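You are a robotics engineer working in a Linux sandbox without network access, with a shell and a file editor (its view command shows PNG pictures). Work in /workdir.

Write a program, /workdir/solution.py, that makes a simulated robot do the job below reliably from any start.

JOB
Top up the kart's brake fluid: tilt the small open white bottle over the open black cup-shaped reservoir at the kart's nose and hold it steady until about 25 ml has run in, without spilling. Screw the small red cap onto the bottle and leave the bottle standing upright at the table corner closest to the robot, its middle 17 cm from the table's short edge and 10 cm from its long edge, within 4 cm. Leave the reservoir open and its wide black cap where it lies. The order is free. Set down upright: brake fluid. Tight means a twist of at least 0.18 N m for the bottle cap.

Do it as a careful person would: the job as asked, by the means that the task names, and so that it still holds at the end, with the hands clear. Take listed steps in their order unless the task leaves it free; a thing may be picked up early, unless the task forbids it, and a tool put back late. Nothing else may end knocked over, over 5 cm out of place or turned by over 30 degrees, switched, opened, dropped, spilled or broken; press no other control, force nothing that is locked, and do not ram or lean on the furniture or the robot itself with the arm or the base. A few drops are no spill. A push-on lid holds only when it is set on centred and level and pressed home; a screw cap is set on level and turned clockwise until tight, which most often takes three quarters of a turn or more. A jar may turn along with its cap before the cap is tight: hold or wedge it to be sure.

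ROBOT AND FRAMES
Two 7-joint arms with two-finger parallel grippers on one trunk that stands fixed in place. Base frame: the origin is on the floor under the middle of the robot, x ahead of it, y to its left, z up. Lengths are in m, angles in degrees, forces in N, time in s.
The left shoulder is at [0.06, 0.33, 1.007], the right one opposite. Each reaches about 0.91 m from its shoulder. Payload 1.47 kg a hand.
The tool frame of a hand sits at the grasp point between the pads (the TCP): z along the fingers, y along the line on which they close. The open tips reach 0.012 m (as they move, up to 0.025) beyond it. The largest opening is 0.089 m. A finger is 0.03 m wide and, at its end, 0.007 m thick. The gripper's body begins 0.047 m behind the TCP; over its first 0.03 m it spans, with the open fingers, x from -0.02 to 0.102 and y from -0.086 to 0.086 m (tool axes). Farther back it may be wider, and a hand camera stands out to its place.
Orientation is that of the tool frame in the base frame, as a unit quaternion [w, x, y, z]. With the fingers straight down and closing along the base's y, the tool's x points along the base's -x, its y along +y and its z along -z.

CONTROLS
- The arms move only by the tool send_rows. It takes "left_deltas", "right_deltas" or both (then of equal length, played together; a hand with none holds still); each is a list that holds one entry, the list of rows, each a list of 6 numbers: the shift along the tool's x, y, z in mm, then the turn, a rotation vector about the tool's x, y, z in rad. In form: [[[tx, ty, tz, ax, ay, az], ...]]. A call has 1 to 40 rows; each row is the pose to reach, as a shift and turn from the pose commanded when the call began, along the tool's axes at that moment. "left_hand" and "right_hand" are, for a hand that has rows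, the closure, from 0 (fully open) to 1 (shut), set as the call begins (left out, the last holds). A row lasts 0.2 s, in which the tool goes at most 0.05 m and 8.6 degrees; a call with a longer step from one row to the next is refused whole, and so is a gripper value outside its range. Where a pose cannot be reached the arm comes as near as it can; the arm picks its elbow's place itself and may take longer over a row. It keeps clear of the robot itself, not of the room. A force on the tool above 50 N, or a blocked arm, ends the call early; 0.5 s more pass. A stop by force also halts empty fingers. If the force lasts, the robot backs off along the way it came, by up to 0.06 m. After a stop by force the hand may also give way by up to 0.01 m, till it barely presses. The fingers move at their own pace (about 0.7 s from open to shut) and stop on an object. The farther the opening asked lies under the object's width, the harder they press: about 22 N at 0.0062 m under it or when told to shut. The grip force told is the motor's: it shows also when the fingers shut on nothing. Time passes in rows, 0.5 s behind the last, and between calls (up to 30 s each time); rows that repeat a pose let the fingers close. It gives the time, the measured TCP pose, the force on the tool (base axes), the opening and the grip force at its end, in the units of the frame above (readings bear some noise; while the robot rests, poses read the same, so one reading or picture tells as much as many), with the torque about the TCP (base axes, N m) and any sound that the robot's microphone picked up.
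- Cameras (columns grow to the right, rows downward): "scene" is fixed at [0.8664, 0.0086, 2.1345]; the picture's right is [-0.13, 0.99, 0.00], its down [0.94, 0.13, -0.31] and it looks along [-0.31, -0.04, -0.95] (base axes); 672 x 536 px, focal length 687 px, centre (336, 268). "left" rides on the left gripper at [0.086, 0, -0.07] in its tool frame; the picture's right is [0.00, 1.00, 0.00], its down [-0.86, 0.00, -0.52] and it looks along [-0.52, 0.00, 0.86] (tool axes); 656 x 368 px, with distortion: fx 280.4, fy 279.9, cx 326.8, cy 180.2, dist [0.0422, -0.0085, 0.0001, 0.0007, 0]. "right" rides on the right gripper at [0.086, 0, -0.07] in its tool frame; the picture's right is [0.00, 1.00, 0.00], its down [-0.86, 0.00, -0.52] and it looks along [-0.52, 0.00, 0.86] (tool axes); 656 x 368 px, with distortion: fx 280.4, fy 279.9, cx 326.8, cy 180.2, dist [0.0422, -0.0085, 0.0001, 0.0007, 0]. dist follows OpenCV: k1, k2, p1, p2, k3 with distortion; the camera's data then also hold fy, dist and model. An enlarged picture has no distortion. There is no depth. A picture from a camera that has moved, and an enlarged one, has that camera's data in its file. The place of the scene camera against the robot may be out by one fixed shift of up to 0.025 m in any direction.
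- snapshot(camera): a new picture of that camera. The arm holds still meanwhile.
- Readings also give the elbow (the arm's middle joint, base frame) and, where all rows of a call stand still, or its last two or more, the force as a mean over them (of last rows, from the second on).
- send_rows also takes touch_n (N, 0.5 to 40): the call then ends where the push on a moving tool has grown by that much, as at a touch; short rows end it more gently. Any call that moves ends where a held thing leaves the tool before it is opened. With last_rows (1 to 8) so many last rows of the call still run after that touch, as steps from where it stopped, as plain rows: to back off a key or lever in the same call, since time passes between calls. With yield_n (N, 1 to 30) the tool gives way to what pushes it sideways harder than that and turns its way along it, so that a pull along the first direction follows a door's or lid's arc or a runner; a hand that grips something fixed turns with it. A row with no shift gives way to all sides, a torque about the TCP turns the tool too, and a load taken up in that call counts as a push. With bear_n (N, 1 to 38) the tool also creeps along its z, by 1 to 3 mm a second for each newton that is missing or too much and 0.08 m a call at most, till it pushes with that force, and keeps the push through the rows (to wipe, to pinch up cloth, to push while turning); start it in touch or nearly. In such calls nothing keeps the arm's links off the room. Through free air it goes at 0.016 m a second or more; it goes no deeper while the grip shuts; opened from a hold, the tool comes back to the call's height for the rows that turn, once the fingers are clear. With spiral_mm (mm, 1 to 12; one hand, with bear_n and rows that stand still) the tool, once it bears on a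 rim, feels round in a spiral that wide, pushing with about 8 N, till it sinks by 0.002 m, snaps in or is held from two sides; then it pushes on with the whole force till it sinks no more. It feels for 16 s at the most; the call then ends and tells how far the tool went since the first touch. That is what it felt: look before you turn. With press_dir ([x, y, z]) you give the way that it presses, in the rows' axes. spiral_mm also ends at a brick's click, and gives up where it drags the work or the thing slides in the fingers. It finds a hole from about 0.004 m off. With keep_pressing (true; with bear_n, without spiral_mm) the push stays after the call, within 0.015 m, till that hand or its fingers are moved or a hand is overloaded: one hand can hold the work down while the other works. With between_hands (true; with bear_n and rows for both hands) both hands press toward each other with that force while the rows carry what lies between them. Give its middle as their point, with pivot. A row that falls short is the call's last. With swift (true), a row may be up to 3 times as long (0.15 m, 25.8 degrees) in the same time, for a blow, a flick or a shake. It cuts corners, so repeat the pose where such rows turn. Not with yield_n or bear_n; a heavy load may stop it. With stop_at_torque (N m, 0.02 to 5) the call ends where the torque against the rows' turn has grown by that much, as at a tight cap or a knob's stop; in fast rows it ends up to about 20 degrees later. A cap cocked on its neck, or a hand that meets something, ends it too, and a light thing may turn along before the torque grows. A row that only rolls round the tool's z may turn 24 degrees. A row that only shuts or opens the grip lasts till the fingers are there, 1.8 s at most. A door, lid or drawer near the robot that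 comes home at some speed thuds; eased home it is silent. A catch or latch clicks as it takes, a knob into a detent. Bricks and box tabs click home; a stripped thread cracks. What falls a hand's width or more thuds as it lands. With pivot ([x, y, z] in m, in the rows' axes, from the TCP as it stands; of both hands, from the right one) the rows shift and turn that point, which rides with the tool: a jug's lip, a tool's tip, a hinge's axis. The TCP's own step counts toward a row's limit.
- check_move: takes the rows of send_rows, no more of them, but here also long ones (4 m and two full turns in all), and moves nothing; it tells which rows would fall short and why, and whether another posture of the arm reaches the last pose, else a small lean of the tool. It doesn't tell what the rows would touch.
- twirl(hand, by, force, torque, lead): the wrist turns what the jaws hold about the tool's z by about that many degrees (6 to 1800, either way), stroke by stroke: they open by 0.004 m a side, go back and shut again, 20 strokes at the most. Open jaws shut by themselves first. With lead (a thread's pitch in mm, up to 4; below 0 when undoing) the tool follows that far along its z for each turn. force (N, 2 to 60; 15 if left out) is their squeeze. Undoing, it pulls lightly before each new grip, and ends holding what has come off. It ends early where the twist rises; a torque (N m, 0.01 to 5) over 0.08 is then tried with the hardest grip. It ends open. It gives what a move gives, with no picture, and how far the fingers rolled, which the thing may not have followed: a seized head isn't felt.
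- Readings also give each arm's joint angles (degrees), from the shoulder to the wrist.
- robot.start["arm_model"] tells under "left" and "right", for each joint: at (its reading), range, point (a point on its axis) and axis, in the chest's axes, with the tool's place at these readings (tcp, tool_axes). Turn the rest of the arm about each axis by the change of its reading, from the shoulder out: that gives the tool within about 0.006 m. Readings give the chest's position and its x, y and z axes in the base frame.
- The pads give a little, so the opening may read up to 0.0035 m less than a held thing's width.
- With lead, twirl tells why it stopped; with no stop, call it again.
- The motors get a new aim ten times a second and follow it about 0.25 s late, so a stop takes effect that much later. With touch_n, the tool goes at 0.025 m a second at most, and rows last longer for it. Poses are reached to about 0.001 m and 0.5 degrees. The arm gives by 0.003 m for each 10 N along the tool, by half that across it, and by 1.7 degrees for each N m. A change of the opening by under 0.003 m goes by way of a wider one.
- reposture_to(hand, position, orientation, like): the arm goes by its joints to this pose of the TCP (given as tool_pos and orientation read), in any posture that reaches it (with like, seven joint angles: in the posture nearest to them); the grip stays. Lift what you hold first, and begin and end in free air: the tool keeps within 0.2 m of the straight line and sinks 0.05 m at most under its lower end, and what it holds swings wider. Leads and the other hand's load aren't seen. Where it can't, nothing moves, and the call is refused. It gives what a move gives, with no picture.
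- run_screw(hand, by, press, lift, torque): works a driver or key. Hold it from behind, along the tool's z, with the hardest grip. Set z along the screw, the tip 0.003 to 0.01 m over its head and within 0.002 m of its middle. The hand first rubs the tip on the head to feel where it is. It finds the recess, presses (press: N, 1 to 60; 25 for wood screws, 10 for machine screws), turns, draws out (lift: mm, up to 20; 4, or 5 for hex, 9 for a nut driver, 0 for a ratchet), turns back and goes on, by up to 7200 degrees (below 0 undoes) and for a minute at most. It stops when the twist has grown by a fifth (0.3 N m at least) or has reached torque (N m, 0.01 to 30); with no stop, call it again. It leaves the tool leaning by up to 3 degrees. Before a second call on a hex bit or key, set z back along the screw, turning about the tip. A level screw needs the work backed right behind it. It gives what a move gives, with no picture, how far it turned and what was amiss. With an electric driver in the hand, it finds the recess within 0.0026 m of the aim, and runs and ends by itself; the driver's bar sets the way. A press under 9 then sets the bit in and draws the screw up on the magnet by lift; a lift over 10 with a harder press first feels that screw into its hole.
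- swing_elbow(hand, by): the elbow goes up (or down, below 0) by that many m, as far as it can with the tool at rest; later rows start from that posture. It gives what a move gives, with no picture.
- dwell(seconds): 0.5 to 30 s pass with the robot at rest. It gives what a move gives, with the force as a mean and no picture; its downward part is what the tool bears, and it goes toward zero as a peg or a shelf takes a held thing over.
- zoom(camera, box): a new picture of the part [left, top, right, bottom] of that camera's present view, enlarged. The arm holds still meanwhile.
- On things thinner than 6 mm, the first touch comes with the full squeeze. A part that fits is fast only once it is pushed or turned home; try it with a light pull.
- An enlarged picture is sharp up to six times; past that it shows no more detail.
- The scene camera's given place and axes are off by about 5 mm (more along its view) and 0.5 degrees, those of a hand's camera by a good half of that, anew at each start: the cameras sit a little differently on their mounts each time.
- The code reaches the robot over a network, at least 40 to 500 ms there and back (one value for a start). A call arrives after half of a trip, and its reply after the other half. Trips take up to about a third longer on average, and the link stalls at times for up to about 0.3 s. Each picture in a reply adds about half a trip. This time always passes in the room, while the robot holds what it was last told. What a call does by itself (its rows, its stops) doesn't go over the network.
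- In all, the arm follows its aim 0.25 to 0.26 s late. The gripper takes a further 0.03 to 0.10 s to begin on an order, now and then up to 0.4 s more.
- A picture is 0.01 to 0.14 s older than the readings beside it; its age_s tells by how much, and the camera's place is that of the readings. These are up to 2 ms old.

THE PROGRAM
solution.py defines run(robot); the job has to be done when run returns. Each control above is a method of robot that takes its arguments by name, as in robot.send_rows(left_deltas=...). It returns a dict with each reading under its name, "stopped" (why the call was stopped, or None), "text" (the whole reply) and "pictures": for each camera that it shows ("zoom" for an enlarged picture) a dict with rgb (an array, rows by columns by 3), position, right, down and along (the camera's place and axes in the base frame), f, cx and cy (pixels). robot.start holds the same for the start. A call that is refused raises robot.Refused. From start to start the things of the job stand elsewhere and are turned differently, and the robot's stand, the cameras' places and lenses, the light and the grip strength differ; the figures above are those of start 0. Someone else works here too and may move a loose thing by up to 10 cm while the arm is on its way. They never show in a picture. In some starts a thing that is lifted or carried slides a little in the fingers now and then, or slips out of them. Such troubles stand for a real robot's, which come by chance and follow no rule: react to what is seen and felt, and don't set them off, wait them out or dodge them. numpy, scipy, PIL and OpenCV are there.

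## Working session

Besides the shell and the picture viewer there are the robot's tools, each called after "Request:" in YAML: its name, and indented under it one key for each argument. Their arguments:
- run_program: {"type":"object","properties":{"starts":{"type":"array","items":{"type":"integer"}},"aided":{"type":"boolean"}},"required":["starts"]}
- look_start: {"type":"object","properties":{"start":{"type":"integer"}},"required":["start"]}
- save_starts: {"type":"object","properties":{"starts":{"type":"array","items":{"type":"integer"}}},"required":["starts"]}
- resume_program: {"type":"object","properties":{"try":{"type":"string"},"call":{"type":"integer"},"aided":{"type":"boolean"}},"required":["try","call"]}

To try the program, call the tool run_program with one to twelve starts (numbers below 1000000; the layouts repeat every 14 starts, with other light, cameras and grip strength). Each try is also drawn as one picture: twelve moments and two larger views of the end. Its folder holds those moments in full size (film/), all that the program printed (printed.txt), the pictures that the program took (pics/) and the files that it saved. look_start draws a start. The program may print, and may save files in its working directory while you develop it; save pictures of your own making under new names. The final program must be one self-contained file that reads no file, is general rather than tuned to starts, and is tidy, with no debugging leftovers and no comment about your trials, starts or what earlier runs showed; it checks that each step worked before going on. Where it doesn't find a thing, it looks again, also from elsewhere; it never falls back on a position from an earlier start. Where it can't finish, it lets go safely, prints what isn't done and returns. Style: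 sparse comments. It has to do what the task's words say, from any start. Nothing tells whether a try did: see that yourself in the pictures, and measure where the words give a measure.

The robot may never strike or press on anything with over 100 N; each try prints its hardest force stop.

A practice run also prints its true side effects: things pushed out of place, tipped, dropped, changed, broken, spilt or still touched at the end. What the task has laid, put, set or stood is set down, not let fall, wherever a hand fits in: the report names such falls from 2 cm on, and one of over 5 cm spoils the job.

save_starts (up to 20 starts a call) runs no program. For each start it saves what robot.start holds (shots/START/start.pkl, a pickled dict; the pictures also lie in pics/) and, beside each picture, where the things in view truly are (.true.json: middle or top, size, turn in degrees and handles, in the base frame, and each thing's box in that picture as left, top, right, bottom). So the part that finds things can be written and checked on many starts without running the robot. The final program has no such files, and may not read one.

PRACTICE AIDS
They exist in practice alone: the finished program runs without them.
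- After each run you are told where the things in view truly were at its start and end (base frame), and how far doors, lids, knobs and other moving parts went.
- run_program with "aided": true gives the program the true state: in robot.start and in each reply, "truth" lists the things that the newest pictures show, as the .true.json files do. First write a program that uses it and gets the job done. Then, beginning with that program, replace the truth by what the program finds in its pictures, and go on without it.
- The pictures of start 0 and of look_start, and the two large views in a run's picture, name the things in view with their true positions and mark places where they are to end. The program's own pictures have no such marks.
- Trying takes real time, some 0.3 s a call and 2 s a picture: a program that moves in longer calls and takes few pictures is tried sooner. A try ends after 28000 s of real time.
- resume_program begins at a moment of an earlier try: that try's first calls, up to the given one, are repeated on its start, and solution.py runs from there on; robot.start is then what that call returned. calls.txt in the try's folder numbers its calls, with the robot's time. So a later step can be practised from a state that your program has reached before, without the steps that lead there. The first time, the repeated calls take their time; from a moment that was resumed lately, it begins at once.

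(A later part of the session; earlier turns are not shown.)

```bash
cd /workdir; ls -R runs | head -50; cut -c1-600 runs/003_start0/printed.txt | head -40; cat runs/003_start0/calls.txt; cat runs/003_start0/pics/*zoom*.json
```

```text
runs:
002_start9
003_start0

runs/002_start9:
pics

runs/002_start9/pics:
000_left.json
000_left.png
000_right.json
000_right.png
000_scene.json
000_scene.png

runs/003_start0:
calls.txt
film
film.png
pics
printed.txt
solution.py

runs/003_start0/film:
00_0s.png
01_6s.png
02_13s.png
03_18s.png
04_29s.png
05_40s.png
06_62s.png
07_92s.png
08_123s.png
09_154s.png
10_185s.png
11_186s.png

runs/003_start0/pics:
000_left.json
000_left.png
000_right.json
000_right.png
000_scene.json
000_scene.png
001_zoom.json
001_zoom.png
002_zoom.json
002_zoom.png
003_zoom.json
003_zoom.png
dict_keys(['stopped', 'text', 't', 'left_tool_pos', 'left_orientation', 'left_force', 'left_wrist_torque', 'left_opening', 'left_grip_force', 'left_joint angles', 'left_elbow', 'right_tool_pos', 'right_orientation', 'right_force', 'right_wrist_torque', 'right_opening', 'right_grip_force', 'right_joint angles', 'right_elbow', 'chest position', 'chest axes', 'truth', 'pictures', 'arm_model'])
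[{'name': 'brake fluid bottle', 'centre': [0.556, -0.091, 0.98], 'size': [0.06, 0.059, 0.12], 'yaw': 40.0, 'tilt': 0, 'foot_top_z': [0.92, 1.04]}, {'name': 'brake fluid reservoir', 'centre': [0.63, 0.226, 1.152], 'size': [0.06, 0.06, 0.062], 'yaw': -45.0, 'tilt': 0, 'foot_top_z': [1.121, 1.183]}, {'name': 'build table front strip', 'top': [0.651, -0.297, 0.92], 'size': [0.6, 0.16], 'yaw': -45.0}, {'name': 'bottle cap', 'centre': [0.53, 0.092, 0.929], 'size': [0.035, 0.035, 0.018], 'yaw': -45.0, 'tilt': 0, 'foot_top_z': [0.92, 0.938]}, {'name': 'near tie rod', 'centre': [0.701, 0.021, 1.074], '
['Refused', 'start']
{'stopped': None, 'text': '5.96 times; it has an f, cx and cy of its own', '5.96 times; it has an f, cx and cy of its own': '', 'truth': [{'name': 'brake fluid bottle', 'centre': [0.556, -0.091, 0.98], 'size': [0.06, 0.059, 0.12], 'yaw': 40.0, 'tilt': 0, 'foot_top_z': [0.92, 1.04]}, {'name': 'brake fluid reservoir', 'centre': [0.63, 0.226, 1.152], 'size': [0.06, 0.06, 0.062], 'yaw': -45.0, 'tilt': 0, 'foot_top_z': [1.121, 1.183]}, {'name': 'build table front strip', 'top': [0.651, -0.297, 0.92], 'size': [0.6, 0.16], 'yaw': -45.0}, {'name': 'bottle cap', 'centre': [0.53, 0.092, 0.929], 'size': 
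{'stopped': None, 'text': '5.96 times; it has an f, cx and cy of its own', '5.96 times; it has an f, cx and cy of its own': '', 'truth': [{'name': 'brake fluid bottle', 'centre': [0.556, -0.091, 0.98], 'size': [0.06, 0.059, 0.12], 'yaw': 40.0, 'tilt': 0, 'foot_top_z': [0.92, 1.04]}, {'name': 'brake fluid reservoir', 'centre': [0.63, 0.226, 1.152], 'size': [0.06, 0.06, 0.062], 'yaw': -45.0, 'tilt': 0, 'foot_top_z': [1.121, 1.183]}, {'name': 'build table front strip', 'top': [0.651, -0.297, 0.92], 'size': [0.6, 0.16], 'yaw': -45.0}, {'name': 'bottle cap', 'centre': [0.53, 0.092, 0.929], 'size': 
{'stopped': None, 'text': '5.96 times; it has an f, cx and cy of its own', '5.96 times; it has an f, cx and cy of its own': '', 'truth': [{'name': 'brake fluid bottle', 'centre': [0.556, -0.091, 0.98], 'size': [0.06, 0.059, 0.12], 'yaw': 40.0, 'tilt': 0, 'foot_top_z': [0.92, 1.04]}, {'name': 'brake fluid reservoir', 'centre': [0.63, 0.226, 1.152], 'size': [0.06, 0.06, 0.062], 'yaw': -45.0, 'tilt': 0, 'foot_top_z': [1.121, 1.183]}, {'name': 'build table front strip', 'top': [0.651, -0.297, 0.92], 'size': [0.6, 0.16], 'yaw': -45.0}, {'name': 'bottle cap', 'centre': [0.53, 0.092, 0.929], 'size': 
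{'zoom': {'position': array([ 0.2412, -0.3301,  1.2992]), 'right': array([-3.e-04,  1.e+00,  4.e-04]), 'down': array([ 0.8558, -0.    ,  0.5174]), 'along': array([ 5.174e-01,  6.000e-04, -8.558e-01]), 'f': 880.5, 'cx': -290.4, 'cy': -29.7, 'age_s': 0.042, 'rgb': (373, 656, 3)}}
0.5 3.0 [0.4, -0.8, -0.8] [0.3, -0.5, 0.1] [0.03, 0.01, 0.01] [-0.03, -0.03, 0.0]
0.5 4.3 [0.0, -0.1, -0.7] [0.6, 0.5, 0.0] [0.01, 0.01, -0.01] [0.02, -0.03, 0.0]
0.5 5.7 [0.3, 0.1, 0.6] [0.7, 0.6, -0.1] [0.03, -0.02, 0.04] [-0.01, -0.02, -0.03]
0.5 7.0 [-0.2, -0.4, 0.7] [-0.6, -1.0, 0.3] [0.01, -0.02, -0.03] [0.02, 0.03, 0.0]
2 9.8 [-1.1, 0.3, 0.2] [0.3, -0.4, 0.1] [0.0, 0.0, 0.01] [0.01, -0.01, 0.01]
2 12.7 [0.1, -0.8, -0.5] [-0.2, 0.1, 0.0] [-0.01, -0.01, -0.02] [0.01, -0.01, 0.0]
2 15.4 [0.1, -0.2, 0.8] [-0.3, -0.3, -0.7] [-0.02, -0.01, 0.02] [0.0, -0.01, -0.03]
2 18.3 [0.3, 0.6, 0.5] [0.0, -0.5, 0.1] [0.01, -0.02, -0.02] [-0.02, 0.02, -0.03]
10 29.1 [-0.3, 1.1, -0.4] [0.1, 0.7, -0.2] [0.01, -0.02, -0.01] [0.0, 0.04, 0.0]
10 39.9 [0.1, 0.0, -0.4] [-0.2, -0.1, -0.3] [0.05, 0.01, 0.01] [0.03, 0.01, 0.02]
10 50.7 [-0.1, -0.4, 0.1] [-0.7, 0.6, 0.7] [-0.01, -0.04, -0.01] [0.0, 0.01, 0.0]
10 61.5 [-0.4, 0.1, 1.0] [-0.3, -0.7, -0.8] [-0.02, 0.0, -0.01] [0.0, 0.0, 0.01]
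30 92.3 [1.1, 0.0, -0.7] [0.7, -0.4, -0.1] [0.0, 0.01, 0.0] [-0.01, -0.03, 0.01]
30 123.1 [-0.1, -0.3, -0.5] [-0.3, -0.5, 0.0] [0.01, -0.02, -0.02] [-0.04, 0.01, 0.0]
30 153.9 [0.1, -0.2, 0.4] [-0.2, -0.1, 0.0] [0.0, 0.01, -0.01] [-0.01, 0.0, -0.03]
30 184.8 [-0.7, -1.4, 0.4] [-0.5, 0.2, -0.1] [0.01, -0.02, 0.02] [-0.02, 0.02, 0.02]
t: 184.8
left_tool_pos: [0.4337, 0.33, 1.2296]
left_orientation: [0.0, 0.0, 1.0, 0.0]
left_force: [-0.7, -1.4, 0.4]
left_mean force: [0.01, 0.01, -0.01]
left_wrist_torque: [0.01, -0.02, 0.02]
left_opening: 0.089
left_grip_force: 0.1
left_joint angles: [82.8, -28.9, -52.7, 83.8, -24.6, 112.7, -156.1]
left_elbow: [0.086, 0.446, 1.2797]
right_tool_pos: [0.327, -0.3298, 1.2295]
right_orientation: [0.0, 0.0, 1.0, 0.0]
right_force: [-0.5, 0.2, -0.1]
right_mean force: [-0.03, 0.04, -0.03]
right_wrist_torque: [-0.02, 0.02, 0.02]
right_opening: 0.0887
right_grip_force: 0.1
1 0.2 s zoom
2 0.6 s zoom
3 1.1 s zoom
4 1.6 s zoom
5 3.0 s dwell
6 4.3 s dwell
7 5.7 s dwell
8 7.0 s dwell
9 9.8 s dwell
10 12.7 s dwell
11 15.4 s dwell
12 18.3 s dwell
13 29.1 s dwell
14 39.9 s dwell
15 50.7 s dwell
16 61.5 s dwell
17 92.3 s dwell
18 123.1 s dwell
19 153.9 s dwell
20 184.8 s dwell
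21 185.8 s send_rows
22 186.1 s check_move
{"position": [0.8664, 0.0086, 2.1345], "right": [-0.1336, 0.991, 0.0], "down": [0.9417, 0.1269, -0.3116], "along": [-0.3088, -0.0416, -0.9502], "f": 4089.4, "cx": 532.5, "cy": 83.4, "age_s": 0.083}{"position": [0.8664, 0.0086, 2.1345], "right": [-0.1336, 0.991, 0.0], "down": [0.9417, 0.1269, -0.3116], "along": [-0.3088, -0.0416, -0.9502], "f": 4089.4, "cx": -682.4, "cy": -178.7, "age_s": 0.066}{"position": [0.8664, 0.0086, 2.1345], "right": [-0.1336, 0.991, 0.0], "down": [0.9417, 0.1269, -0.3116], "along": [-0.3088, -0.0416, -0.9502], "f": 4089.4, "cx": -80.9, "cy": 41.7, "age_s": 0.095}{"position": [0.2412, -0.3301, 1.2992], "right": [-0.0003, 1.0, 0.0004], "down": [0.8558, -0.0, 0.5174], "along": [0.5174, 0.0006, -0.8558], "f": 880.5, "cx": -290.4, "cy": -29.7, "age_s": 0.042}
```

View /workdir/runs/003_start0/film.png

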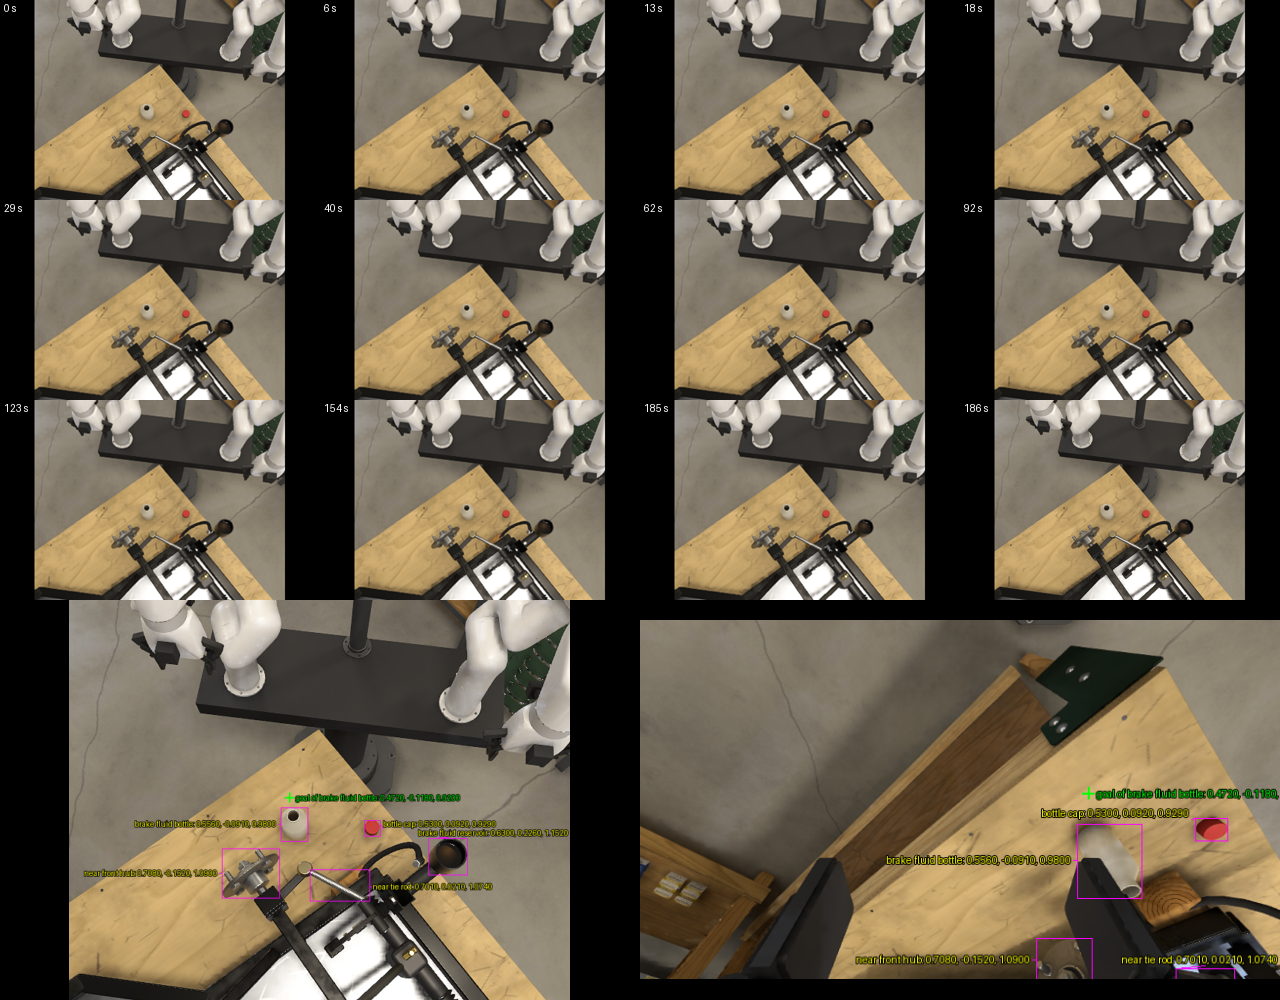

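View /workdir/runs/002_start9/pics/000_scene.png

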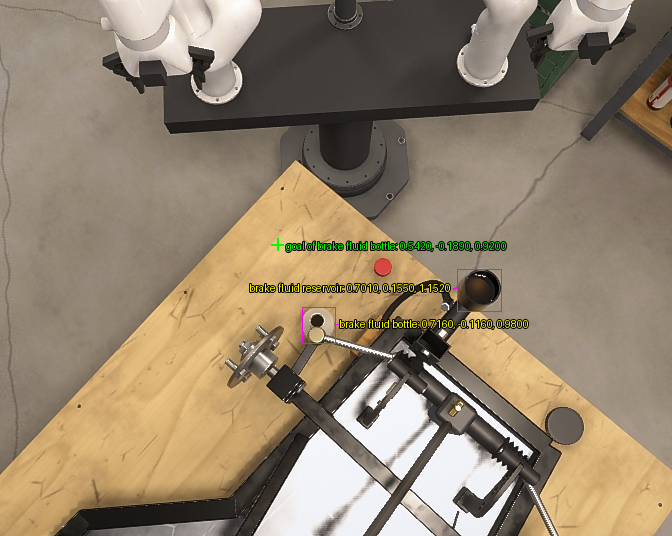

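```bash
cd /workdir; python3 -c "
import cv2, numpy as np
ims=[cv2.imread(f'runs/003_start0/pics/00{i}_zoom.png') for i in (1,2,3,4)]
print([i.shape for i in ims])
ims=[cv2.copyMakeBorder(i,0,540-i.shape[0],0,672-i.shape[1],0) for i in ims]
cv2.imwrite('view/z.png',np.vstack([np.hstack(ims[:2]),np.hstack(ims[2:])]))
"; ls runs/003_start0/pics
```

```text
[(536, 672, 3), (536, 672, 3), (536, 672, 3), (373, 656, 3)]
000_left.json
000_left.png
000_right.json
000_right.png
000_scene.json
000_scene.png
001_zoom.json
001_zoom.png
002_zoom.json
002_zoom.png
003_zoom.json
003_zoom.png
004_zoom.json
004_zoom.png
```

View /workdir/view/z.png

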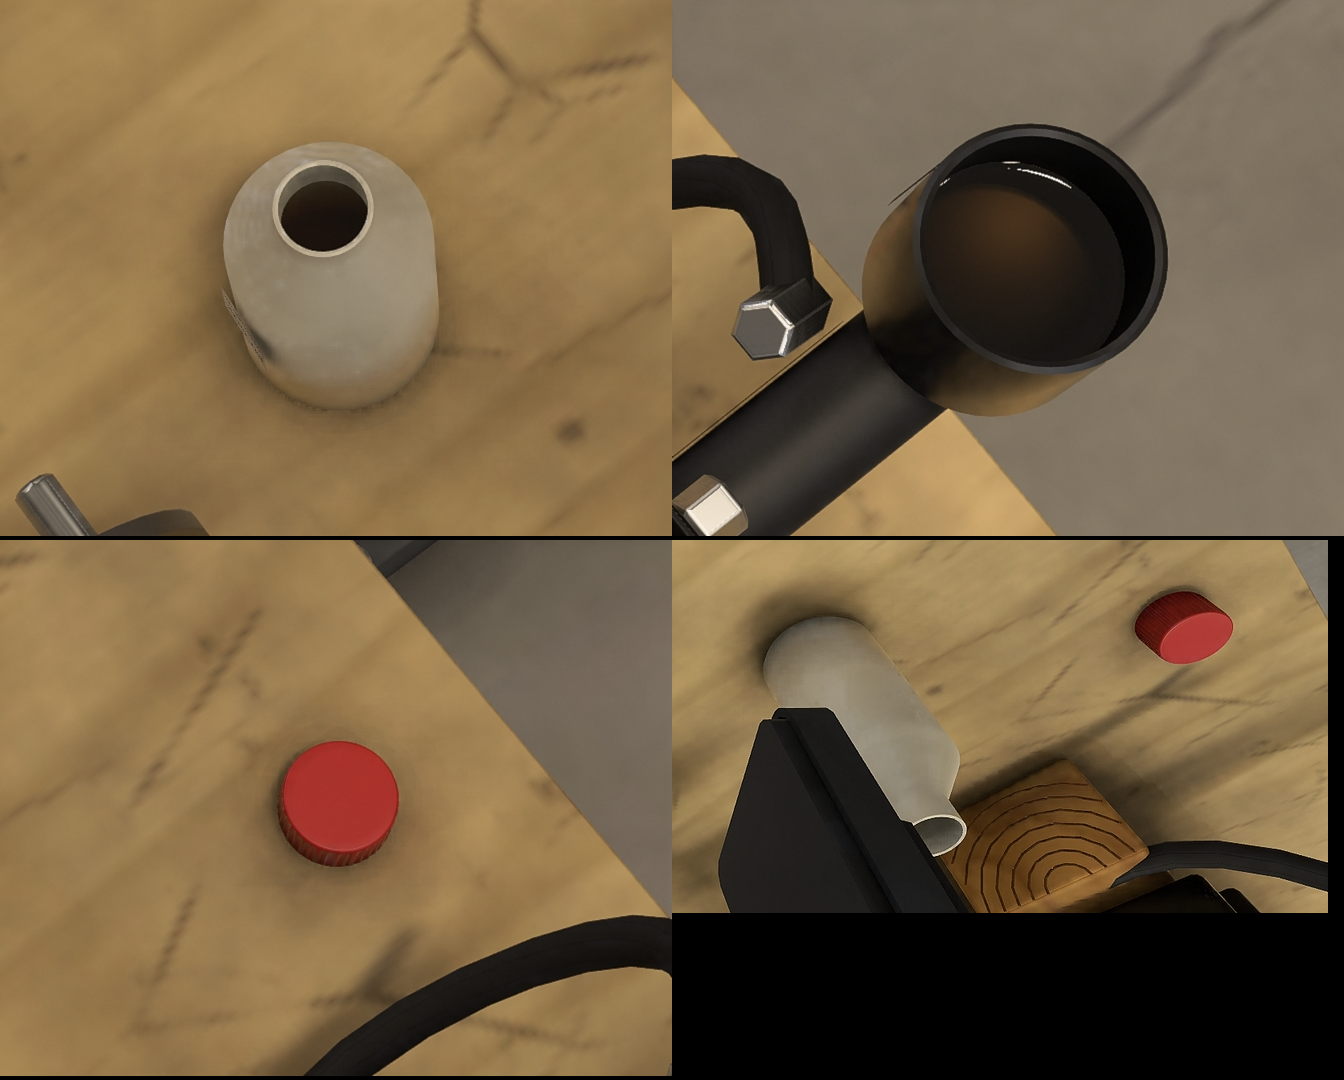

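```bash
mkdir -p /workdir/dev; cd /workdir/dev; cat > kin.py <<'EOF'
import numpy as np, pickle
from scipy.spatial.transform import Rotation as Rot
class Kin:
    def __init__(s, start, side):
        m=start['arm_model'][side]
        s.at=np.array(m['at']); s.rng=np.array(m['range'])
        o=np.array(start['chest position'])
        s.pt=np.array(m['point'])+o; s.ax=np.array(m['axis']); s.ax/=np.linalg.norm(s.ax,axis=1)[:,None]
        s.tcp=np.array(m['tcp'])+o; s.R0=np.array(m['tool_axes']).T
    def fk(s,q):
        R=np.eye(3); t=np.zeros(3); P=[];A=[]
        for p,a,d in zip(s.pt,s.ax,np.radians(np.array(q)-s.at)):
            P.append(R@p+t); A.append(R@a)
            K=np.array([[0,-a[2],a[1]],[a[2],0,-a[0]],[-a[1],a[0],0]])
            r=np.eye(3)+np.sin(d)*K+(1-np.cos(d))*K@K
            t=t+R@(p-r@p); R=R@r
        return R@s.tcp+t, R@s.R0, np.array(P), np.array(A)
    def ik(s,p,R,q0,it=100):
        q=np.array(q0,float)
        for _ in range(it):
            x,Rx,P,A=s.fk(q)
            e=np.r_[p-x,0.3*Rot.from_matrix(R@Rx.T).as_rotvec()]
            if np.linalg.norm(e)<2e-4: return q
            J=np.vstack([np.cross(A,x-P).T,0.3*A.T])
            dq=J.T@np.linalg.solve(J@J.T+1e-4*np.eye(6),e)
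            dq*=min(1,0.3/np.abs(dq).max())
            q=np.clip(q+np.degrees(dq),s.rng[:,0],s.rng[:,1])
        return None
def side_R(yaw,pitch=0):
    y,p=np.radians([yaw,pitch])
    z=np.array([np.cos(y)*np.cos(p),np.sin(y)*np.cos(p),-np.sin(p)])
    x=np.array([np.cos(y)*np.sin(p),np.sin(y)*np.sin(p),np.cos(p)])
    return np.array([x,np.cross(z,x),z]).T
EOF
cat > k1.py <<'EOF'
from kin import *
np.set_printoptions(precision=2,suppress=True,linewidth=150)
s=pickle.load(open('../shots/1/start.pkl','rb'))
rng=np.random.default_rng(0)
for side,yaw in (('left',-35),('right',25)):
    k=Kin(s,side)
    print(side,k.at)
    for p in ([0.55,-0.1,0.98],[0.44,-0.1,0.98]):
        print(p)
        sols=[]
        for i in range(150):
            q=k.ik(np.array(p),side_R(yaw,8),rng.uniform(k.rng[:,0],k.rng[:,1]))
            if q is not None:
                _,_,P,A=k.fk(q)
                sols.append((P[3,2],np.min(np.minimum(q-k.rng[:,0],k.rng[:,1]-q)),q,P[3],P[4]))
        sols.sort(key=lambda a:-a[0])
        for a in sols[:40:2]: print(round(a[1]),a[2].round(),a[3],a[4])
EOF
python3 k1.py
```

```text
left [-66.07 -42.21  30.05  98.85  22.28 117.47 147.81]
[0.55, -0.1, 0.98]
4 [  43.   14.   -0.  121. -167.   38.  171.] [0.15 0.25 1.28] [0.37 0.04 1.09]
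0 [-142.  -14. -175.  121. -167.   38.  169.] [0.15 0.25 1.28] [0.37 0.05 1.09]
0 [-142.  -14. -175.  121. -167.   38.  169.] [0.15 0.25 1.28] [0.37 0.05 1.09]
0 [-132.  -14.  175.  121. -167.   38.  172.] [0.15 0.24 1.28] [0.36 0.04 1.09]
0 [-175.  -18. -140.  122. -165.   41.  159.] [0.19 0.29 1.27] [0.37 0.06 1.08]
0 [  83.   19.  -42.  120. -169.   36. -175.] [0.11 0.2  1.27] [0.35 0.03 1.09]
0 [  83.   19.  -42.  120. -169.   36. -175.] [0.11 0.2  1.27] [0.35 0.03 1.09]
10 [  -6.   22.   51.  122. -165.   42.  153.] [0.2  0.3  1.27] [0.38 0.06 1.08]
4 [ -86.  -23.  126.  120. -171.   35. -168.] [0.09 0.18 1.26] [0.35 0.02 1.09]
3 [ -79.  -28.  119.  120. -172.   34. -161.] [0.07 0.16 1.25] [0.34 0.01 1.09]
11 [ 160.  -32. -113.  123. -164.   45.  141.] [0.24 0.34 1.25] [0.38 0.07 1.07]
0 [-130.  -32.  175.  126.   12.  -60.   -2.] [0.19 0.18 1.23] [0.34 0.04 0.94]
35 [ 54.  32.  -9. 126.  12. -60.   0.] [0.19 0.17 1.23] [0.34 0.05 0.94]
36 [ 56.  33. -12. 126.  12. -59.   2.] [0.18 0.17 1.23] [0.34 0.05 0.94]
10 [-165.  -39. -141.  124.   15.  -65.  -29.] [0.26 0.24 1.21] [0.32 0.02 0.95]
3 [-172.  -44. -131.  124.   16.  -66.  -37.] [0.28 0.26 1.19] [0.32 0.01 0.95]
39 [-91. -46. 125. 127.   4. -56.  35.] [0.11 0.1  1.19] [0.37 0.08 0.95]
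10 [ -30.   53.   80.  125. -165.   51.  119.] [0.29 0.4  1.18] [0.39 0.09 1.05]
10 [ -30.   53.   80.  125. -165.   51.  119.] [0.29 0.4  1.18] [0.39 0.09 1.05]
27 [  1.  51.  59. 123.  16. -68. -47.] [0.3  0.28 1.17] [ 0.31 -0.    0.96]
[0.44, -0.1, 0.98]
13 [  41.    2.   13.  138. -153.   45.  162.] [0.1  0.28 1.3 ] [0.26 0.05 1.09]
0 [-131.   -2. -175.  138. -153.   45.  162.] [0.1  0.28 1.3 ] [0.26 0.05 1.09]
0 [-131.   -2. -175.  138. -153.   45.  162.] [0.1  0.28 1.3 ] [0.26 0.05 1.09]
11 [  97.    3.  -43.  138. -153.   44.  164.] [0.09 0.27 1.3 ] [0.26 0.05 1.09]
1 [ 137.   23.  -84.  135. -156.   35. -174.] [0.01 0.21 1.28] [0.24 0.03 1.09]
0 [-115.  -25.  175.  140.   27.  -68.   -5.] [0.14 0.18 1.25] [0.23 0.04 0.94]
0 [-115.  -25.  175.  140.   27.  -68.   -5.] [0.14 0.18 1.25] [0.23 0.04 0.94]
6 [-110.  -25.  169.  140.   27.  -67.   -2.] [0.13 0.17 1.25] [0.23 0.04 0.94]
15 [-138.  -27. -160.  139.   28.  -72.  -15.] [0.18 0.2  1.25] [0.22 0.03 0.94]
23 [ 40.  27.  23. 139.  28. -72. -16.] [0.18 0.2  1.25] [0.22 0.03 0.94]
21 [-148.  -29. -148.  138.   27.  -74.  -21.] [0.2  0.21 1.24] [0.22 0.02 0.94]
13 [ -41.  -38.   93.  134. -162.   30. -155.] [-0.04  0.17  1.24] [0.23 0.01 1.08]
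16 [ 15.  38.  52. 137.  26. -79. -34.] [0.25 0.24 1.22] [0.21 0.01 0.95]
8 [-167.  -40. -126.  137.   26.  -80.  -36.] [0.26 0.24 1.21] [0.21 0.01 0.95]
37 [-67. -42. 119. 144.  18. -57.  31.] [0.02 0.11 1.21] [0.25 0.08 0.95]
11 [  6.  49.  65. 136.  24. -84. -46.] [0.29 0.26 1.18] [ 0.2  -0.    0.96]
36 [-59. -56. 106. 145.   9. -54.  51.] [-0.03  0.09  1.16] [0.27 0.09 0.97]
0 [ 139.   61.  -88.  132. -175.   26. -122.] [-0.1   0.12  1.15] [ 0.21 -0.02  1.05]
0 [ 139.   61.  -88.  132. -175.   26. -122.] [-0.1   0.12  1.15] [ 0.21 -0.02  1.05]
36 [-55. -72.  96. 145.  -2. -53.  74.] [-0.06  0.07  1.09] [0.28 0.1  0.99]
right [-61.63 -40.57  28.88  99.07  20.51 116.3  150.5 ]
[0.55, -0.1, 0.98]
0 [-159.  -21. -175.  150.    1.  -72.   -2.] [ 0.2  -0.27  1.26] [ 0.32 -0.21  0.94]
0 [-150.  -21.  175.  150.   -0.  -72.    2.] [ 0.19 -0.26  1.26] [ 0.32 -0.21  0.94]
0 [-159.  -21. -175.  150.    1.  -72.   -2.] [ 0.2  -0.27  1.26] [ 0.32 -0.21  0.94]
23 [ 17.  21.   9. 150.   1. -72.  -3.] [ 0.2  -0.28  1.26] [ 0.32 -0.2   0.94]
6 [-165.  -21. -169.  150.    1.  -72.   -4.] [ 0.2  -0.28  1.26] [ 0.32 -0.2   0.94]
4 [-171.  -21. -163.  150.    1.  -72.   -7.] [ 0.21 -0.29  1.26] [ 0.32 -0.2   0.94]
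0 [-175.  -22. -158.  150.    2.  -72.   -8.] [ 0.21 -0.3   1.26] [ 0.31 -0.2   0.94]
0 [ 175.  -24. -147.  150.    3.  -72.  -13.] [ 0.22 -0.32  1.26] [ 0.31 -0.19  0.94]
22 [-110.  -30.  131.  150.   -4.  -73.   23.] [ 0.16 -0.18  1.24] [ 0.33 -0.23  0.94]
22 [-23.  32.  54. 149.   5. -73. -26.] [ 0.24 -0.36  1.24] [ 0.31 -0.18  0.95]
21 [ 154.  -34. -123.  149.    5.  -73.  -29.] [ 0.25 -0.37  1.23] [ 0.3  -0.17  0.95]
22 [ 77.  35. -58. 149.  -5. -73.  31.] [ 0.15 -0.15  1.23] [ 0.34 -0.24  0.95]
22 [-100.  -38.  118.  149.   -5.  -73.   34.] [ 0.14 -0.14  1.22] [ 0.34 -0.25  0.95]
21 [-34.  45.  68. 149.   7. -74. -42.] [ 0.27 -0.41  1.2 ] [ 0.3  -0.16  0.96]
19 [-38.  56.  77. 149.   9. -76. -56.] [ 0.29 -0.45  1.16] [ 0.3  -0.15  0.97]
17 [-41.  69.  83. 148.  10. -78. -70.] [ 0.3  -0.47  1.11] [ 0.3  -0.14  0.99]
17 [ 92.  75. -86. 148. -10. -78.  77.] [ 0.1  -0.04  1.08] [ 0.36 -0.27  1.  ]
16 [-88. -79.  93. 148. -10. -79.  81.] [ 0.1  -0.04  1.06] [ 0.36 -0.27  1.  ]
5 [ 110.  -81.  -89.  147. -170.   51.   92.] [ 0.21 -0.59  1.05] [ 0.36 -0.27  1.02]
15 [-88. -87.  89. 147. -10. -80.  90.] [ 0.1  -0.04  1.02] [ 0.36 -0.27  1.01]
[0.44, -0.1, 0.98]
0 [-150.   24. -175.  163. -166.   41.  173.] [-0.01 -0.36  1.3 ] [ 0.23 -0.21  1.09]
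11 [  52.  -26.  -19.  164. -164.   44.  162.] [ 0.02 -0.4   1.29] [ 0.24 -0.22  1.09]
0 [   8.  -27.   29.  162. -168.   39. -175.] [-0.04 -0.32  1.29] [ 0.23 -0.19  1.09]
0 [-172.   27. -150.  162. -168.   39. -175.] [-0.04 -0.32  1.29] [ 0.23 -0.19  1.09]
0 [-136.  -13.  175.  167.   14.  -82.    1.] [ 0.15 -0.25  1.28] [ 0.21 -0.21  0.94]
12 [ 23.  13.  17. 167.  15. -83.  -4.] [ 0.16 -0.27  1.28] [ 0.21 -0.2   0.94]
13 [-113.  -14.  151.  168.   13.  -81.    7.] [ 0.13 -0.23  1.28] [ 0.21 -0.22  0.94]
0 [-175.  -16. -144.  167.   16.  -84.   -9.] [ 0.18 -0.29  1.28] [ 0.2  -0.2   0.94]
10 [ -3.  18.  44. 167.  16. -85. -12.] [ 0.19 -0.3   1.27] [ 0.2  -0.19  0.94]
10 [ -9.  20.  50. 166.  16. -85. -15.] [ 0.2  -0.31  1.27] [ 0.2  -0.19  0.94]
12 [-77. -29. 113. 169.   9. -77.  26.] [ 0.07 -0.16  1.25] [ 0.22 -0.24  0.95]
6 [ 156.  -31. -113.  166.   17.  -89.  -28.] [ 0.23 -0.35  1.25] [ 0.2  -0.18  0.95]
0 [ -19.  -43.   63.  161. -175.   36. -146.] [-0.1  -0.22  1.24] [ 0.21 -0.16  1.08]
4 [-29.  39.  73. 165.  17. -91. -36.] [ 0.26 -0.38  1.22] [ 0.19 -0.17  0.95]
12 [-65. -63.  94. 169.  -3. -76.  63.] [-0.   -0.07  1.14] [ 0.24 -0.27  0.98]
9 [  97.  -68.  -78.  167. -166.   58.  107.] [ 0.14 -0.59  1.13] [ 0.25 -0.27  1.04]
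6 [ -81.   84.   93.  168. -169.   62.   92.] [ 0.16 -0.61  1.04] [ 0.25 -0.27  1.02]
8 [-30. -98.  95. 163. 167.  40. -71.] [-0.17 -0.14  0.96] [ 0.19 -0.14  0.99]
1 [  98. -102.  -96.  169. -174.   65.   74.] [ 0.15 -0.6   0.94] [ 0.25 -0.27  0.99]
0 [  98. -104.  -97.  169. -175.   65.   72.] [ 0.15 -0.6   0.93] [ 0.25 -0.27  0.99]
```

```bash
cd /workdir/dev; cat > lib0.py <<'EOF'
import numpy as np, cv2, pickle
from scipy.spatial.transform import Rotation as Rot
np.set_printoptions(precision=4,suppress=True,linewidth=160)
UP=np.array([0,0,1.])
def unit(v): v=np.asarray(v,float); return v/np.linalg.norm(v)
def heading(a): a=np.radians(a); return np.array([np.cos(a),np.sin(a),0.])
def turn(axis,deg): return Rot.from_rotvec(unit(axis)*np.radians(deg)).as_matrix()
def side_R(yaw,pitch=0):
    p=np.radians(pitch); h=heading(yaw)
    z=h*np.cos(p)-UP*np.sin(p); x=h*np.sin(p)+UP*np.cos(p)
    return np.array([x,np.cross(z,x),z]).T
def quat(R): x,y,z,w=Rot.from_matrix(R).as_quat(); return [float(w),float(x),float(y),float(z)]
class Rig:
    def __init__(s,robot):
        s.robot=robot; s.last=dict(robot.start); s.n=0; s.aim={}
        for h in ('left','right'): s.aim[h]=s.pose(h)
    def call(s,name,**k):
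        r=getattr(s.robot,name)(**k); s.last.update(r); s.n+=1
        if r.get('stopped'): print('  STOP',name,r['stopped'])
        return r
    def pose(s,h):
        w,x,y,z=s.last[h+'_orientation']
        return np.array(s.last[h+'_tool_pos']),Rot.from_quat([x,y,z,w]).as_matrix()
    def rows(s,h,poses,**k):
        for i in range(0,len(poses),40):
            p0,R0=s.aim[h]; part=poses[i:i+40]
            rows=[[float(v) for v in np.r_[R0.T@(p-p0)*1000,Rot.from_matrix(R0.T@R).as_rotvec()]] for p,R in part]
            r=s.call('send_rows',**{h+'_deltas':[rows]},**k)
            s.aim[h]=s.pose(h) if r['stopped'] else part[-1]
            if r['stopped']: break
        return r
    def line(s,a,b,step=0.03,deg=6,ease=True):
        (p0,R0),(p1,R1)=a,b
        w=Rot.from_matrix(R0.T@R1).as_rotvec()
        n=max(np.linalg.norm(p1-p0)/step,np.degrees(np.linalg.norm(w))/deg)
        n=max(1,int(np.ceil(n*(1.5 if ease else 1))))
        t=np.arange(1,n+1)/n
        if ease: t=t*t*(3-2*t)
        return [(p0+(p1-p0)*u,R0@Rot.from_rotvec(w*u).as_matrix()) for u in t]
    def go(s,h,p,R=None,step=0.03,deg=6,**k):
        R=s.aim[h][1] if R is None else R
        r=s.rows(h,s.line(s.aim[h],(np.array(p,float),R),step,deg),**k)
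        s.report(h,p,R); return r
    def report(s,h,p,R):
        q,Q=s.pose(h)
        print(s.n,'t',s.last['t'],h,'to',np.array(p),'err',((q-p)*1000).round(1),np.degrees(Rot.from_matrix(Q@R.T).as_rotvec()).round(2),'q',s.last[h+'_joint angles'],'el',s.last[h+'_elbow'],'F',s.last[h+'_force'],'op',s.last[h+'_opening'],s.last[h+'_grip_force'])
    def repost(s,h,p,R,like=None):
        k=dict(like=like) if like else {}
        r=s.call('reposture_to',hand=h,position=[float(v) for v in p],orientation=quat(R),**k)
        s.aim[h]=(np.array(p,float),R); s.report(h,p,R); return r
    def grip(s,h,c,n=1):
        r=s.rows(h,[s.aim[h]]*n,**{h+'_hand':c}); s.report(h,*s.aim[h]); return r
    def snap(s,c):
        r=s.call('snapshot',camera=c); return r['pictures'][c]
    def zoom(s,c,box):
        return s.call('zoom',camera=c,box=[int(v) for v in box])['pictures']['zoom']
    def weigh(s,h,t=10):
        r=s.call('dwell',seconds=t); return np.array(r[h+'_mean force'])
    def true(s,name):
        for t in s.last['truth']:
            if t['name']==name: return t
CAM_P=np.array([0.086,0,-0.07]); CAM_A=unit([-0.5175,0,0.8557])
def look_pose(target,yaw,down,dist):
    R=side_R(yaw,down-31.17)
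    return np.array(target)-R@(CAM_A*dist+CAM_P),R
EOF
cat > k2.py <<'EOF'
from kin import *
from lib0 import look_pose
np.set_printoptions(precision=2,suppress=True,linewidth=150)
s=pickle.load(open('../shots/0/start.pkl','rb'))
k=Kin(s,'left')
q=[20,14,20,121,-150,38,150]
for p,yaw,roll in (([0.45,0.05,1.3],0,0),([0.46,-0.06,0.98],-18,0),([0.556,-0.091,0.98],-18,0),([0.716,-0.116,0.98],-12,0),([0.43,-0.1,0.98],-25,0),([0.5,-0.08,1.27],-15,0),([0.58,0.25,1.27],15,0),([0.61,0.29,1.2],15,45),([0.61,0.3,1.21],15,100)):
    R=side_R(yaw,5)@Rot.from_rotvec([0,0,np.radians(roll)]).as_matrix()
    q=k.ik(np.array(p),R,q); _,_,P,A=k.fk(q); print(p,yaw,q.round(),P[3],P[4])
k=Kin(s,'right')
rng=np.random.default_rng(0)
for yaw,down,dist in ((60,55,0.2),(70,50,0.22),(50,50,0.25)):
    p,R=look_pose([0.63,0.226,1.18],yaw,down,dist); print(p)
    q=k.ik(p,R,[30,20,10,80,0,0,0]); _,_,P,A=k.fk(q); print(yaw,q.round(),P[3],P[4])
EOF
python3 k2.py
```

```text
[0.45, 0.05, 1.3] 0 [ 21. -33.  22. 126. -76.  38.  92.] [-0.06  0.35  1.28] [0.2  0.13 1.32]
[0.46, -0.06, 0.98] -18 [  14.    4.   43.  140. -133.   60.  152.] [0.11 0.28 1.3 ] [0.24 0.05 1.07]
[0.556, -0.091, 0.98] -18 [  12.   21.   39.  123. -142.   58.  145.] [0.19 0.27 1.27] [0.34 0.02 1.06]
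[0.716, -0.116, 0.98] -12 [  15.   45.   34.   87. -143.   50.  130.] [0.28 0.24 1.18] [ 0.49 -0.01  1.05]
[0.43, -0.1, 0.98] -25 [  14.    6.   48.  139. -136.   59.  152.] [0.11 0.28 1.29] [0.23 0.03 1.07]
[0.5, -0.08, 1.27] -15 [  2. -13.  42. 111. -92.  27. 105.] [0.03 0.3  1.3 ] [0.28 0.05 1.31]
[0.58, 0.25, 1.27] 15 [-11. -27.  19. 125. -93.  20. 104.] [-0.02  0.3   1.29] [0.32 0.26 1.31]
[0.61, 0.29, 1.2] 15 [ -16.  -20.   20.  127. -120.   20.   85.] [0.01 0.3  1.3 ] [0.36 0.28 1.27]
[0.61, 0.3, 1.21] 15 [ -27.  -22.   27.  125. -121.   14.   33.] [0.01 0.28 1.3 ] [0.36 0.29 1.28]
[0.59 0.15 1.24]
60 [ -7.  19.  56.  91.  18.  15. -36.] [ 0.19 -0.3   1.27] [ 0.42 -0.04  1.28]
[0.59 0.13 1.24]
70 [-25.  31.  79.  91.  16.  18. -50.] [ 0.23 -0.35  1.25] [ 0.45 -0.09  1.28]
[0.55 0.13 1.27]
50 [  0.   4.  46. 102.  28.   5. -32.] [ 0.12 -0.29  1.3 ] [ 0.36 -0.04  1.29]
```

```bash
cd /workdir/dev; cat > e1.py <<'EOF'
def run(robot):
    g=Rig(robot)
    B=np.array(g.true('brake fluid bottle')['centre']); Rv=np.array(g.true('brake fluid reservoir')['centre']); Rv[2]=1.183
    p,R=g.pose('left'); g.go('left',p+[0,0,0.1])
    g.repost('left',[0.45,0.08,1.3],side_R(-10,5),like=[15,-20,35,122,-110,38,120])
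    p,R=look_pose(Rv,55,55,0.2)
    g.go('right',g.pose('right')[0]+[0,0,0.1])
    yaw=-20; R=side_R(yaw,5); G=np.array([B[0],B[1],0.978])
    g.go('left',G-0.14*heading(yaw)+UP*0.15,R)
    g.go('left',G-0.14*heading(yaw),R)
    g.snap('left'); g.zoom('left',[226,30,426,260]); g.snap('scene')
    g.go('left',G-0.06*heading(yaw),R)
    g.snap('left')
    for i in range(3): print('empty',g.weigh('left',30))
    g.go('left',G,R,step=0.02)
    g.snap('left')
    g.grip('left',1.0)
    g.snap('left')
    g.go('left',G+UP*0.01,R,step=0.01)
    g.go('left',G+UP*0.02-0.06*heading(yaw),R,step=0.02)
    for i in range(3): print('full',g.weigh('left',30))
    g.snap('left')
    g.go('left',[0.5,0.0,1.28],side_R(-5,5))
    g.go('left',[0.56,Rv[1]+0.1,1.28],side_R(15,5))
    g.snap('left')
    p,R=look_pose(Rv,60,55,0.2)
    g.repost('right',p+[-0.1,-0.2,0.1],R,like=[-7,19,56,91,18,15,-36])
    g.go('right',p,R)
    g.snap('right'); g.zoom('right',[252,130,402,230]); g.snap('scene')
    for i in range(3): print('full',g.weigh('left',30))
    print(g.last['text']); print(g.last['truth'])
EOF
cat lib0.py e1.py > ../solution.py
```

```text
(no output)
```

Request:
run_program:
  starts: [0]
  aided: true

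```text
start 0: the program crashed; ended at 220 s after 27 calls; force stops 0; side effects: none; picture: runs/004_start0/film.png
truly, at the start (base frame, m): brake fluid bottle middle [0.556, -0.091, 0.98], turned 40.0 degrees; brake fluid reservoir middle [0.63, 0.226, 1.152], turned -45.0 degrees; build table front strip top [0.651, -0.297, 0.92], turned -45.0 degrees; bottle cap middle [0.53, 0.092, 0.929], turned -45.0 degrees; near tie rod middle [0.701, 0.021, 1.074], turned to -0.0 degrees (shut -20.0, open 20.0); near front hub middle [0.708, -0.152, 1.09], turned to -0.0 degrees (shut 0.0, open 360.0)
truly, at the end (base frame, m): brake fluid bottle middle [0.581, -0.095, 0.98], turned 49.0 degrees; brake fluid reservoir middle [0.63, 0.226, 1.152], turned -45.0 degrees; build table front strip top [0.651, -0.297, 0.92], turned -45.0 degrees; brake pedal middle [0.787, 0.069, 1.12], turned to -0.0 degrees (shut 0.0, open 14.0); near tie rod middle [0.701, 0.021, 1.074], turned to -0.0 degrees (shut -20.0, open 20.0); throttle pedal middle [0.94, 0.227, 1.129], turned to -0.0 degrees (shut 0.0, open 14.0); bottle cap middle [0.53, 0.092, 0.929], turned -45.0 degrees
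truly, parts that move: near tie rod turns from -20 (shut) to 20 (open) degrees: -0 at the start, -0 to -0 on the way, -0 at the end; near front hub turns from 0 (shut) to 360 (open) degrees: -0 at the start, -0 to -0 on the way, -0 at the end; brake pedal turns from 0 (shut) to 14 (open) degrees: -0 at the start, -0 to -0 on the way, -0 at the end; near front spindle turns from -27 (shut) to 27 (open) degrees: -0 at the start, -0 to -0 on the way, -0 at the end; throttle pedal turns from 0 (shut) to 14 (open) degrees: -0 at the start, -0 to -0 on the way, -0 at the end
4] F [-0.3, 0.8, 0.1] op 0.089 0.0
empty [ 0.   -0.03  0.01]
empty [ 0.01  0.04 -0.01]
empty [-0.01 -0.01 -0.02]
  STOP send_rows stopped in row 4 (left hand): the arm was blocked (hand on something outside); the commanded pose is now the measured one
14 t 112.6 left to [ 0.556 -0.091  0.978] err [-40.6  18.7   4.4] [-0.01 -0.14 -0.14] q [67.0, 33.2, -11.1, 127.8, 40.7, -66.2, -7.9] el [0.1478, 0.1472, 1.2271] F [-0.8, -0.1, -0.4] op 0.089 0.1
16 t 114.7 left to [ 0.5154 -0.0723  0.9824] err [-0.2 -0.2  0.2] [0. 0. 0.] q [67.1, 33.2, -11.0, 127.8, 40.8, -66.2, -8.0] el [0.15, 0.1448, 1.2236] F [0.7, 1.1, 0.0] op 0.0 17.7
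  STOP send_rows stopped in row 4 (left hand): the arm was blocked (hand on something outside); the commanded pose is now the measured one
18 t 116.7 left to [ 0.556 -0.091  0.988] err [-27.5  13.6  -5.4] [-0.01 -0.14 -0.14] q [66.2, 34.5, -11.5, 125.1, 39.9, -64.7, -8.2] el [0.1559, 0.1422, 1.2197] F [0.4, -0.5, -0.4] op 0.0 17.9
19 t 118.1 left to [ 0.4996 -0.0705  0.998 ] err [-0.3 -0.2  0.6] [-0.   -0.14  0.02] q [68.6, 29.4, -10.3, 130.2, 43.1, -66.2, -10.3] el [0.1387, 0.1579, 1.2346] F [-0.1, 0.3, -0.2] op 0.0 17.9
full [ 0.01 -0.03  0.03]
full [ 0.    0.02 -0.01]
full [-0.05 -0.02  0.04]
24 t 215.0 left to [0.5  0.   1.28] err [1.4 0.2 0.8] [-0.04  0.19  0.14] q [72.0, 4.6, -8.7, 99.7, 88.0, -58.0, -76.4] el [0.0911, 0.2604, 1.2956] F [-0.2, 0.9, 0.3] op 0.0 17.6
25 t 219.2 left to [0.56  0.326 1.28 ] err [ 0.1  0.2 -0.9] [-0.02  0.15 -0.2 ] q [60.1, -20.4, -27.1, 123.8, 75.0, -51.8, -74.7] el [0.053, 0.389, 1.2978] F [-0.4, 0.1, -0.3] op 0.0 17.1
Traceback (most recent call last):
  File "solution.py", line 92, in run
    g.repost('right',p+[-0.1,-0.2,0.1],R,like=[-7,19,56,91,18,15,-36])
    ~~~~~~~~^^^^^^^^^^^^^^^^^^^^^^^^^^^^^^^^^^^^^^^^^^^^^^^^^^^^^^^^^^
  File "solution.py", line 49, in repost
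    r=s.call('reposture_to',hand=h,position=[float(v) for v in p],orientation=quat(R),**k)
  File "solution.py", line 18, in call
    r=getattr(s.robot,name)(**k); s.last.update(r); s.n+=1
Refused: it found no way there; nothing moved
```

```bash
cd /workdir; head -12 runs/004_start0/printed.txt; ls runs/004_start0/pics
```

```text
1 t 1.9 left to [0.4337 0.33   1.3296] err [0.5 0.  0.5] [-0.11 -0.11  0.  ] q [137.3, -20.2, -97.5, 35.7, -30.2, 137.3, -163.8] el [0.1748, 0.3635, 1.2804] F [0.1, 0.6, 0.4] op 0.089 0.1
2 t 6.7 left to [0.45 0.08 1.3 ] err [-0.2 -0.1 -0.5] [-0.04 -0.03 -0.15] q [75.7, -18.4, -8.9, 120.1, 85.4, -57.3, -79.0] el [0.0564, 0.3746, 1.2986] F [0.3, 0.1, -0.3] op 0.089 0.0
3 t 8.7 right to [ 0.327  -0.3298  1.3295] err [ 0.9 -0.1 -1.1] [-0.11  0.    0.  ] q [-70.6, -24.9, 35.9, 66.6, 19.5, 132.2, 156.1] el [0.0622, -0.2377, 1.2911] F [-0.3, -0.4, -0.7] op 0.0887 0.1
4 t 11.7 left to [ 0.4244 -0.0431  1.128 ] err [-1.6 -0.2  0.3] [-0.1  -0.29  0.1 ] q [75.5, 2.7, -4.4, 137.0, 61.6, -62.0, -34.8] el [0.0809, 0.2638, 1.2979] F [0.3, 0.2, 0.0] op 0.089 0.0
5 t 14.1 left to [ 0.4244 -0.0431  0.978 ] err [0.2 0.3 0.7] [-0.1  -0.29  0.1 ] q [74.0, 26.9, -6.8, 142.3, 49.3, -75.7, -6.3] el [0.1137, 0.1603, 1.2426] F [0.1, -0.6, 0.2] op 0.089 0.1
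9 t 17.3 left to [ 0.4996 -0.0705  0.978 ] err [-0.4  1.5  0. ] [-0.01 -0.23  0.19] q [68.4, 32.9, -10.5, 129.9, 42.4, -68.3, -7.5] el [0.1447, 0.1459, 1.224] F [-0.3, 0.8, 0.1] op 0.089 0.0
empty [ 0.   -0.03  0.01]
empty [ 0.01  0.04 -0.01]
empty [-0.01 -0.01 -0.02]
  STOP send_rows stopped in row 4 (left hand): the arm was blocked (hand on something outside); the commanded pose is now the measured one
14 t 112.6 left to [ 0.556 -0.091  0.978] err [-40.6  18.7   4.4] [-0.01 -0.14 -0.14] q [67.0, 33.2, -11.1, 127.8, 40.7, -66.2, -7.9] el [0.1478, 0.1472, 1.2271] F [-0.8, -0.1, -0.4] op 0.089 0.1
16 t 114.7 left to [ 0.5154 -0.0723  0.9824] err [-0.2 -0.2  0.2] [0. 0. 0.] q [67.1, 33.2, -11.0, 127.8, 40.8, -66.2, -8.0] el [0.15, 0.1448, 1.2236] F [0.7, 1.1, 0.0] op 0.0 17.7
000_left.json
000_left.png
000_right.json
000_right.png
000_scene.json
000_scene.png
008_left.json
008_left.png
009_zoom.json
009_zoom.png
010_scene.json
010_scene.png
012_left.json
012_left.png
020_left.json
020_left.png
022_left.json
022_left.png
032_left.json
032_left.png
035_left.json
035_left.png
```

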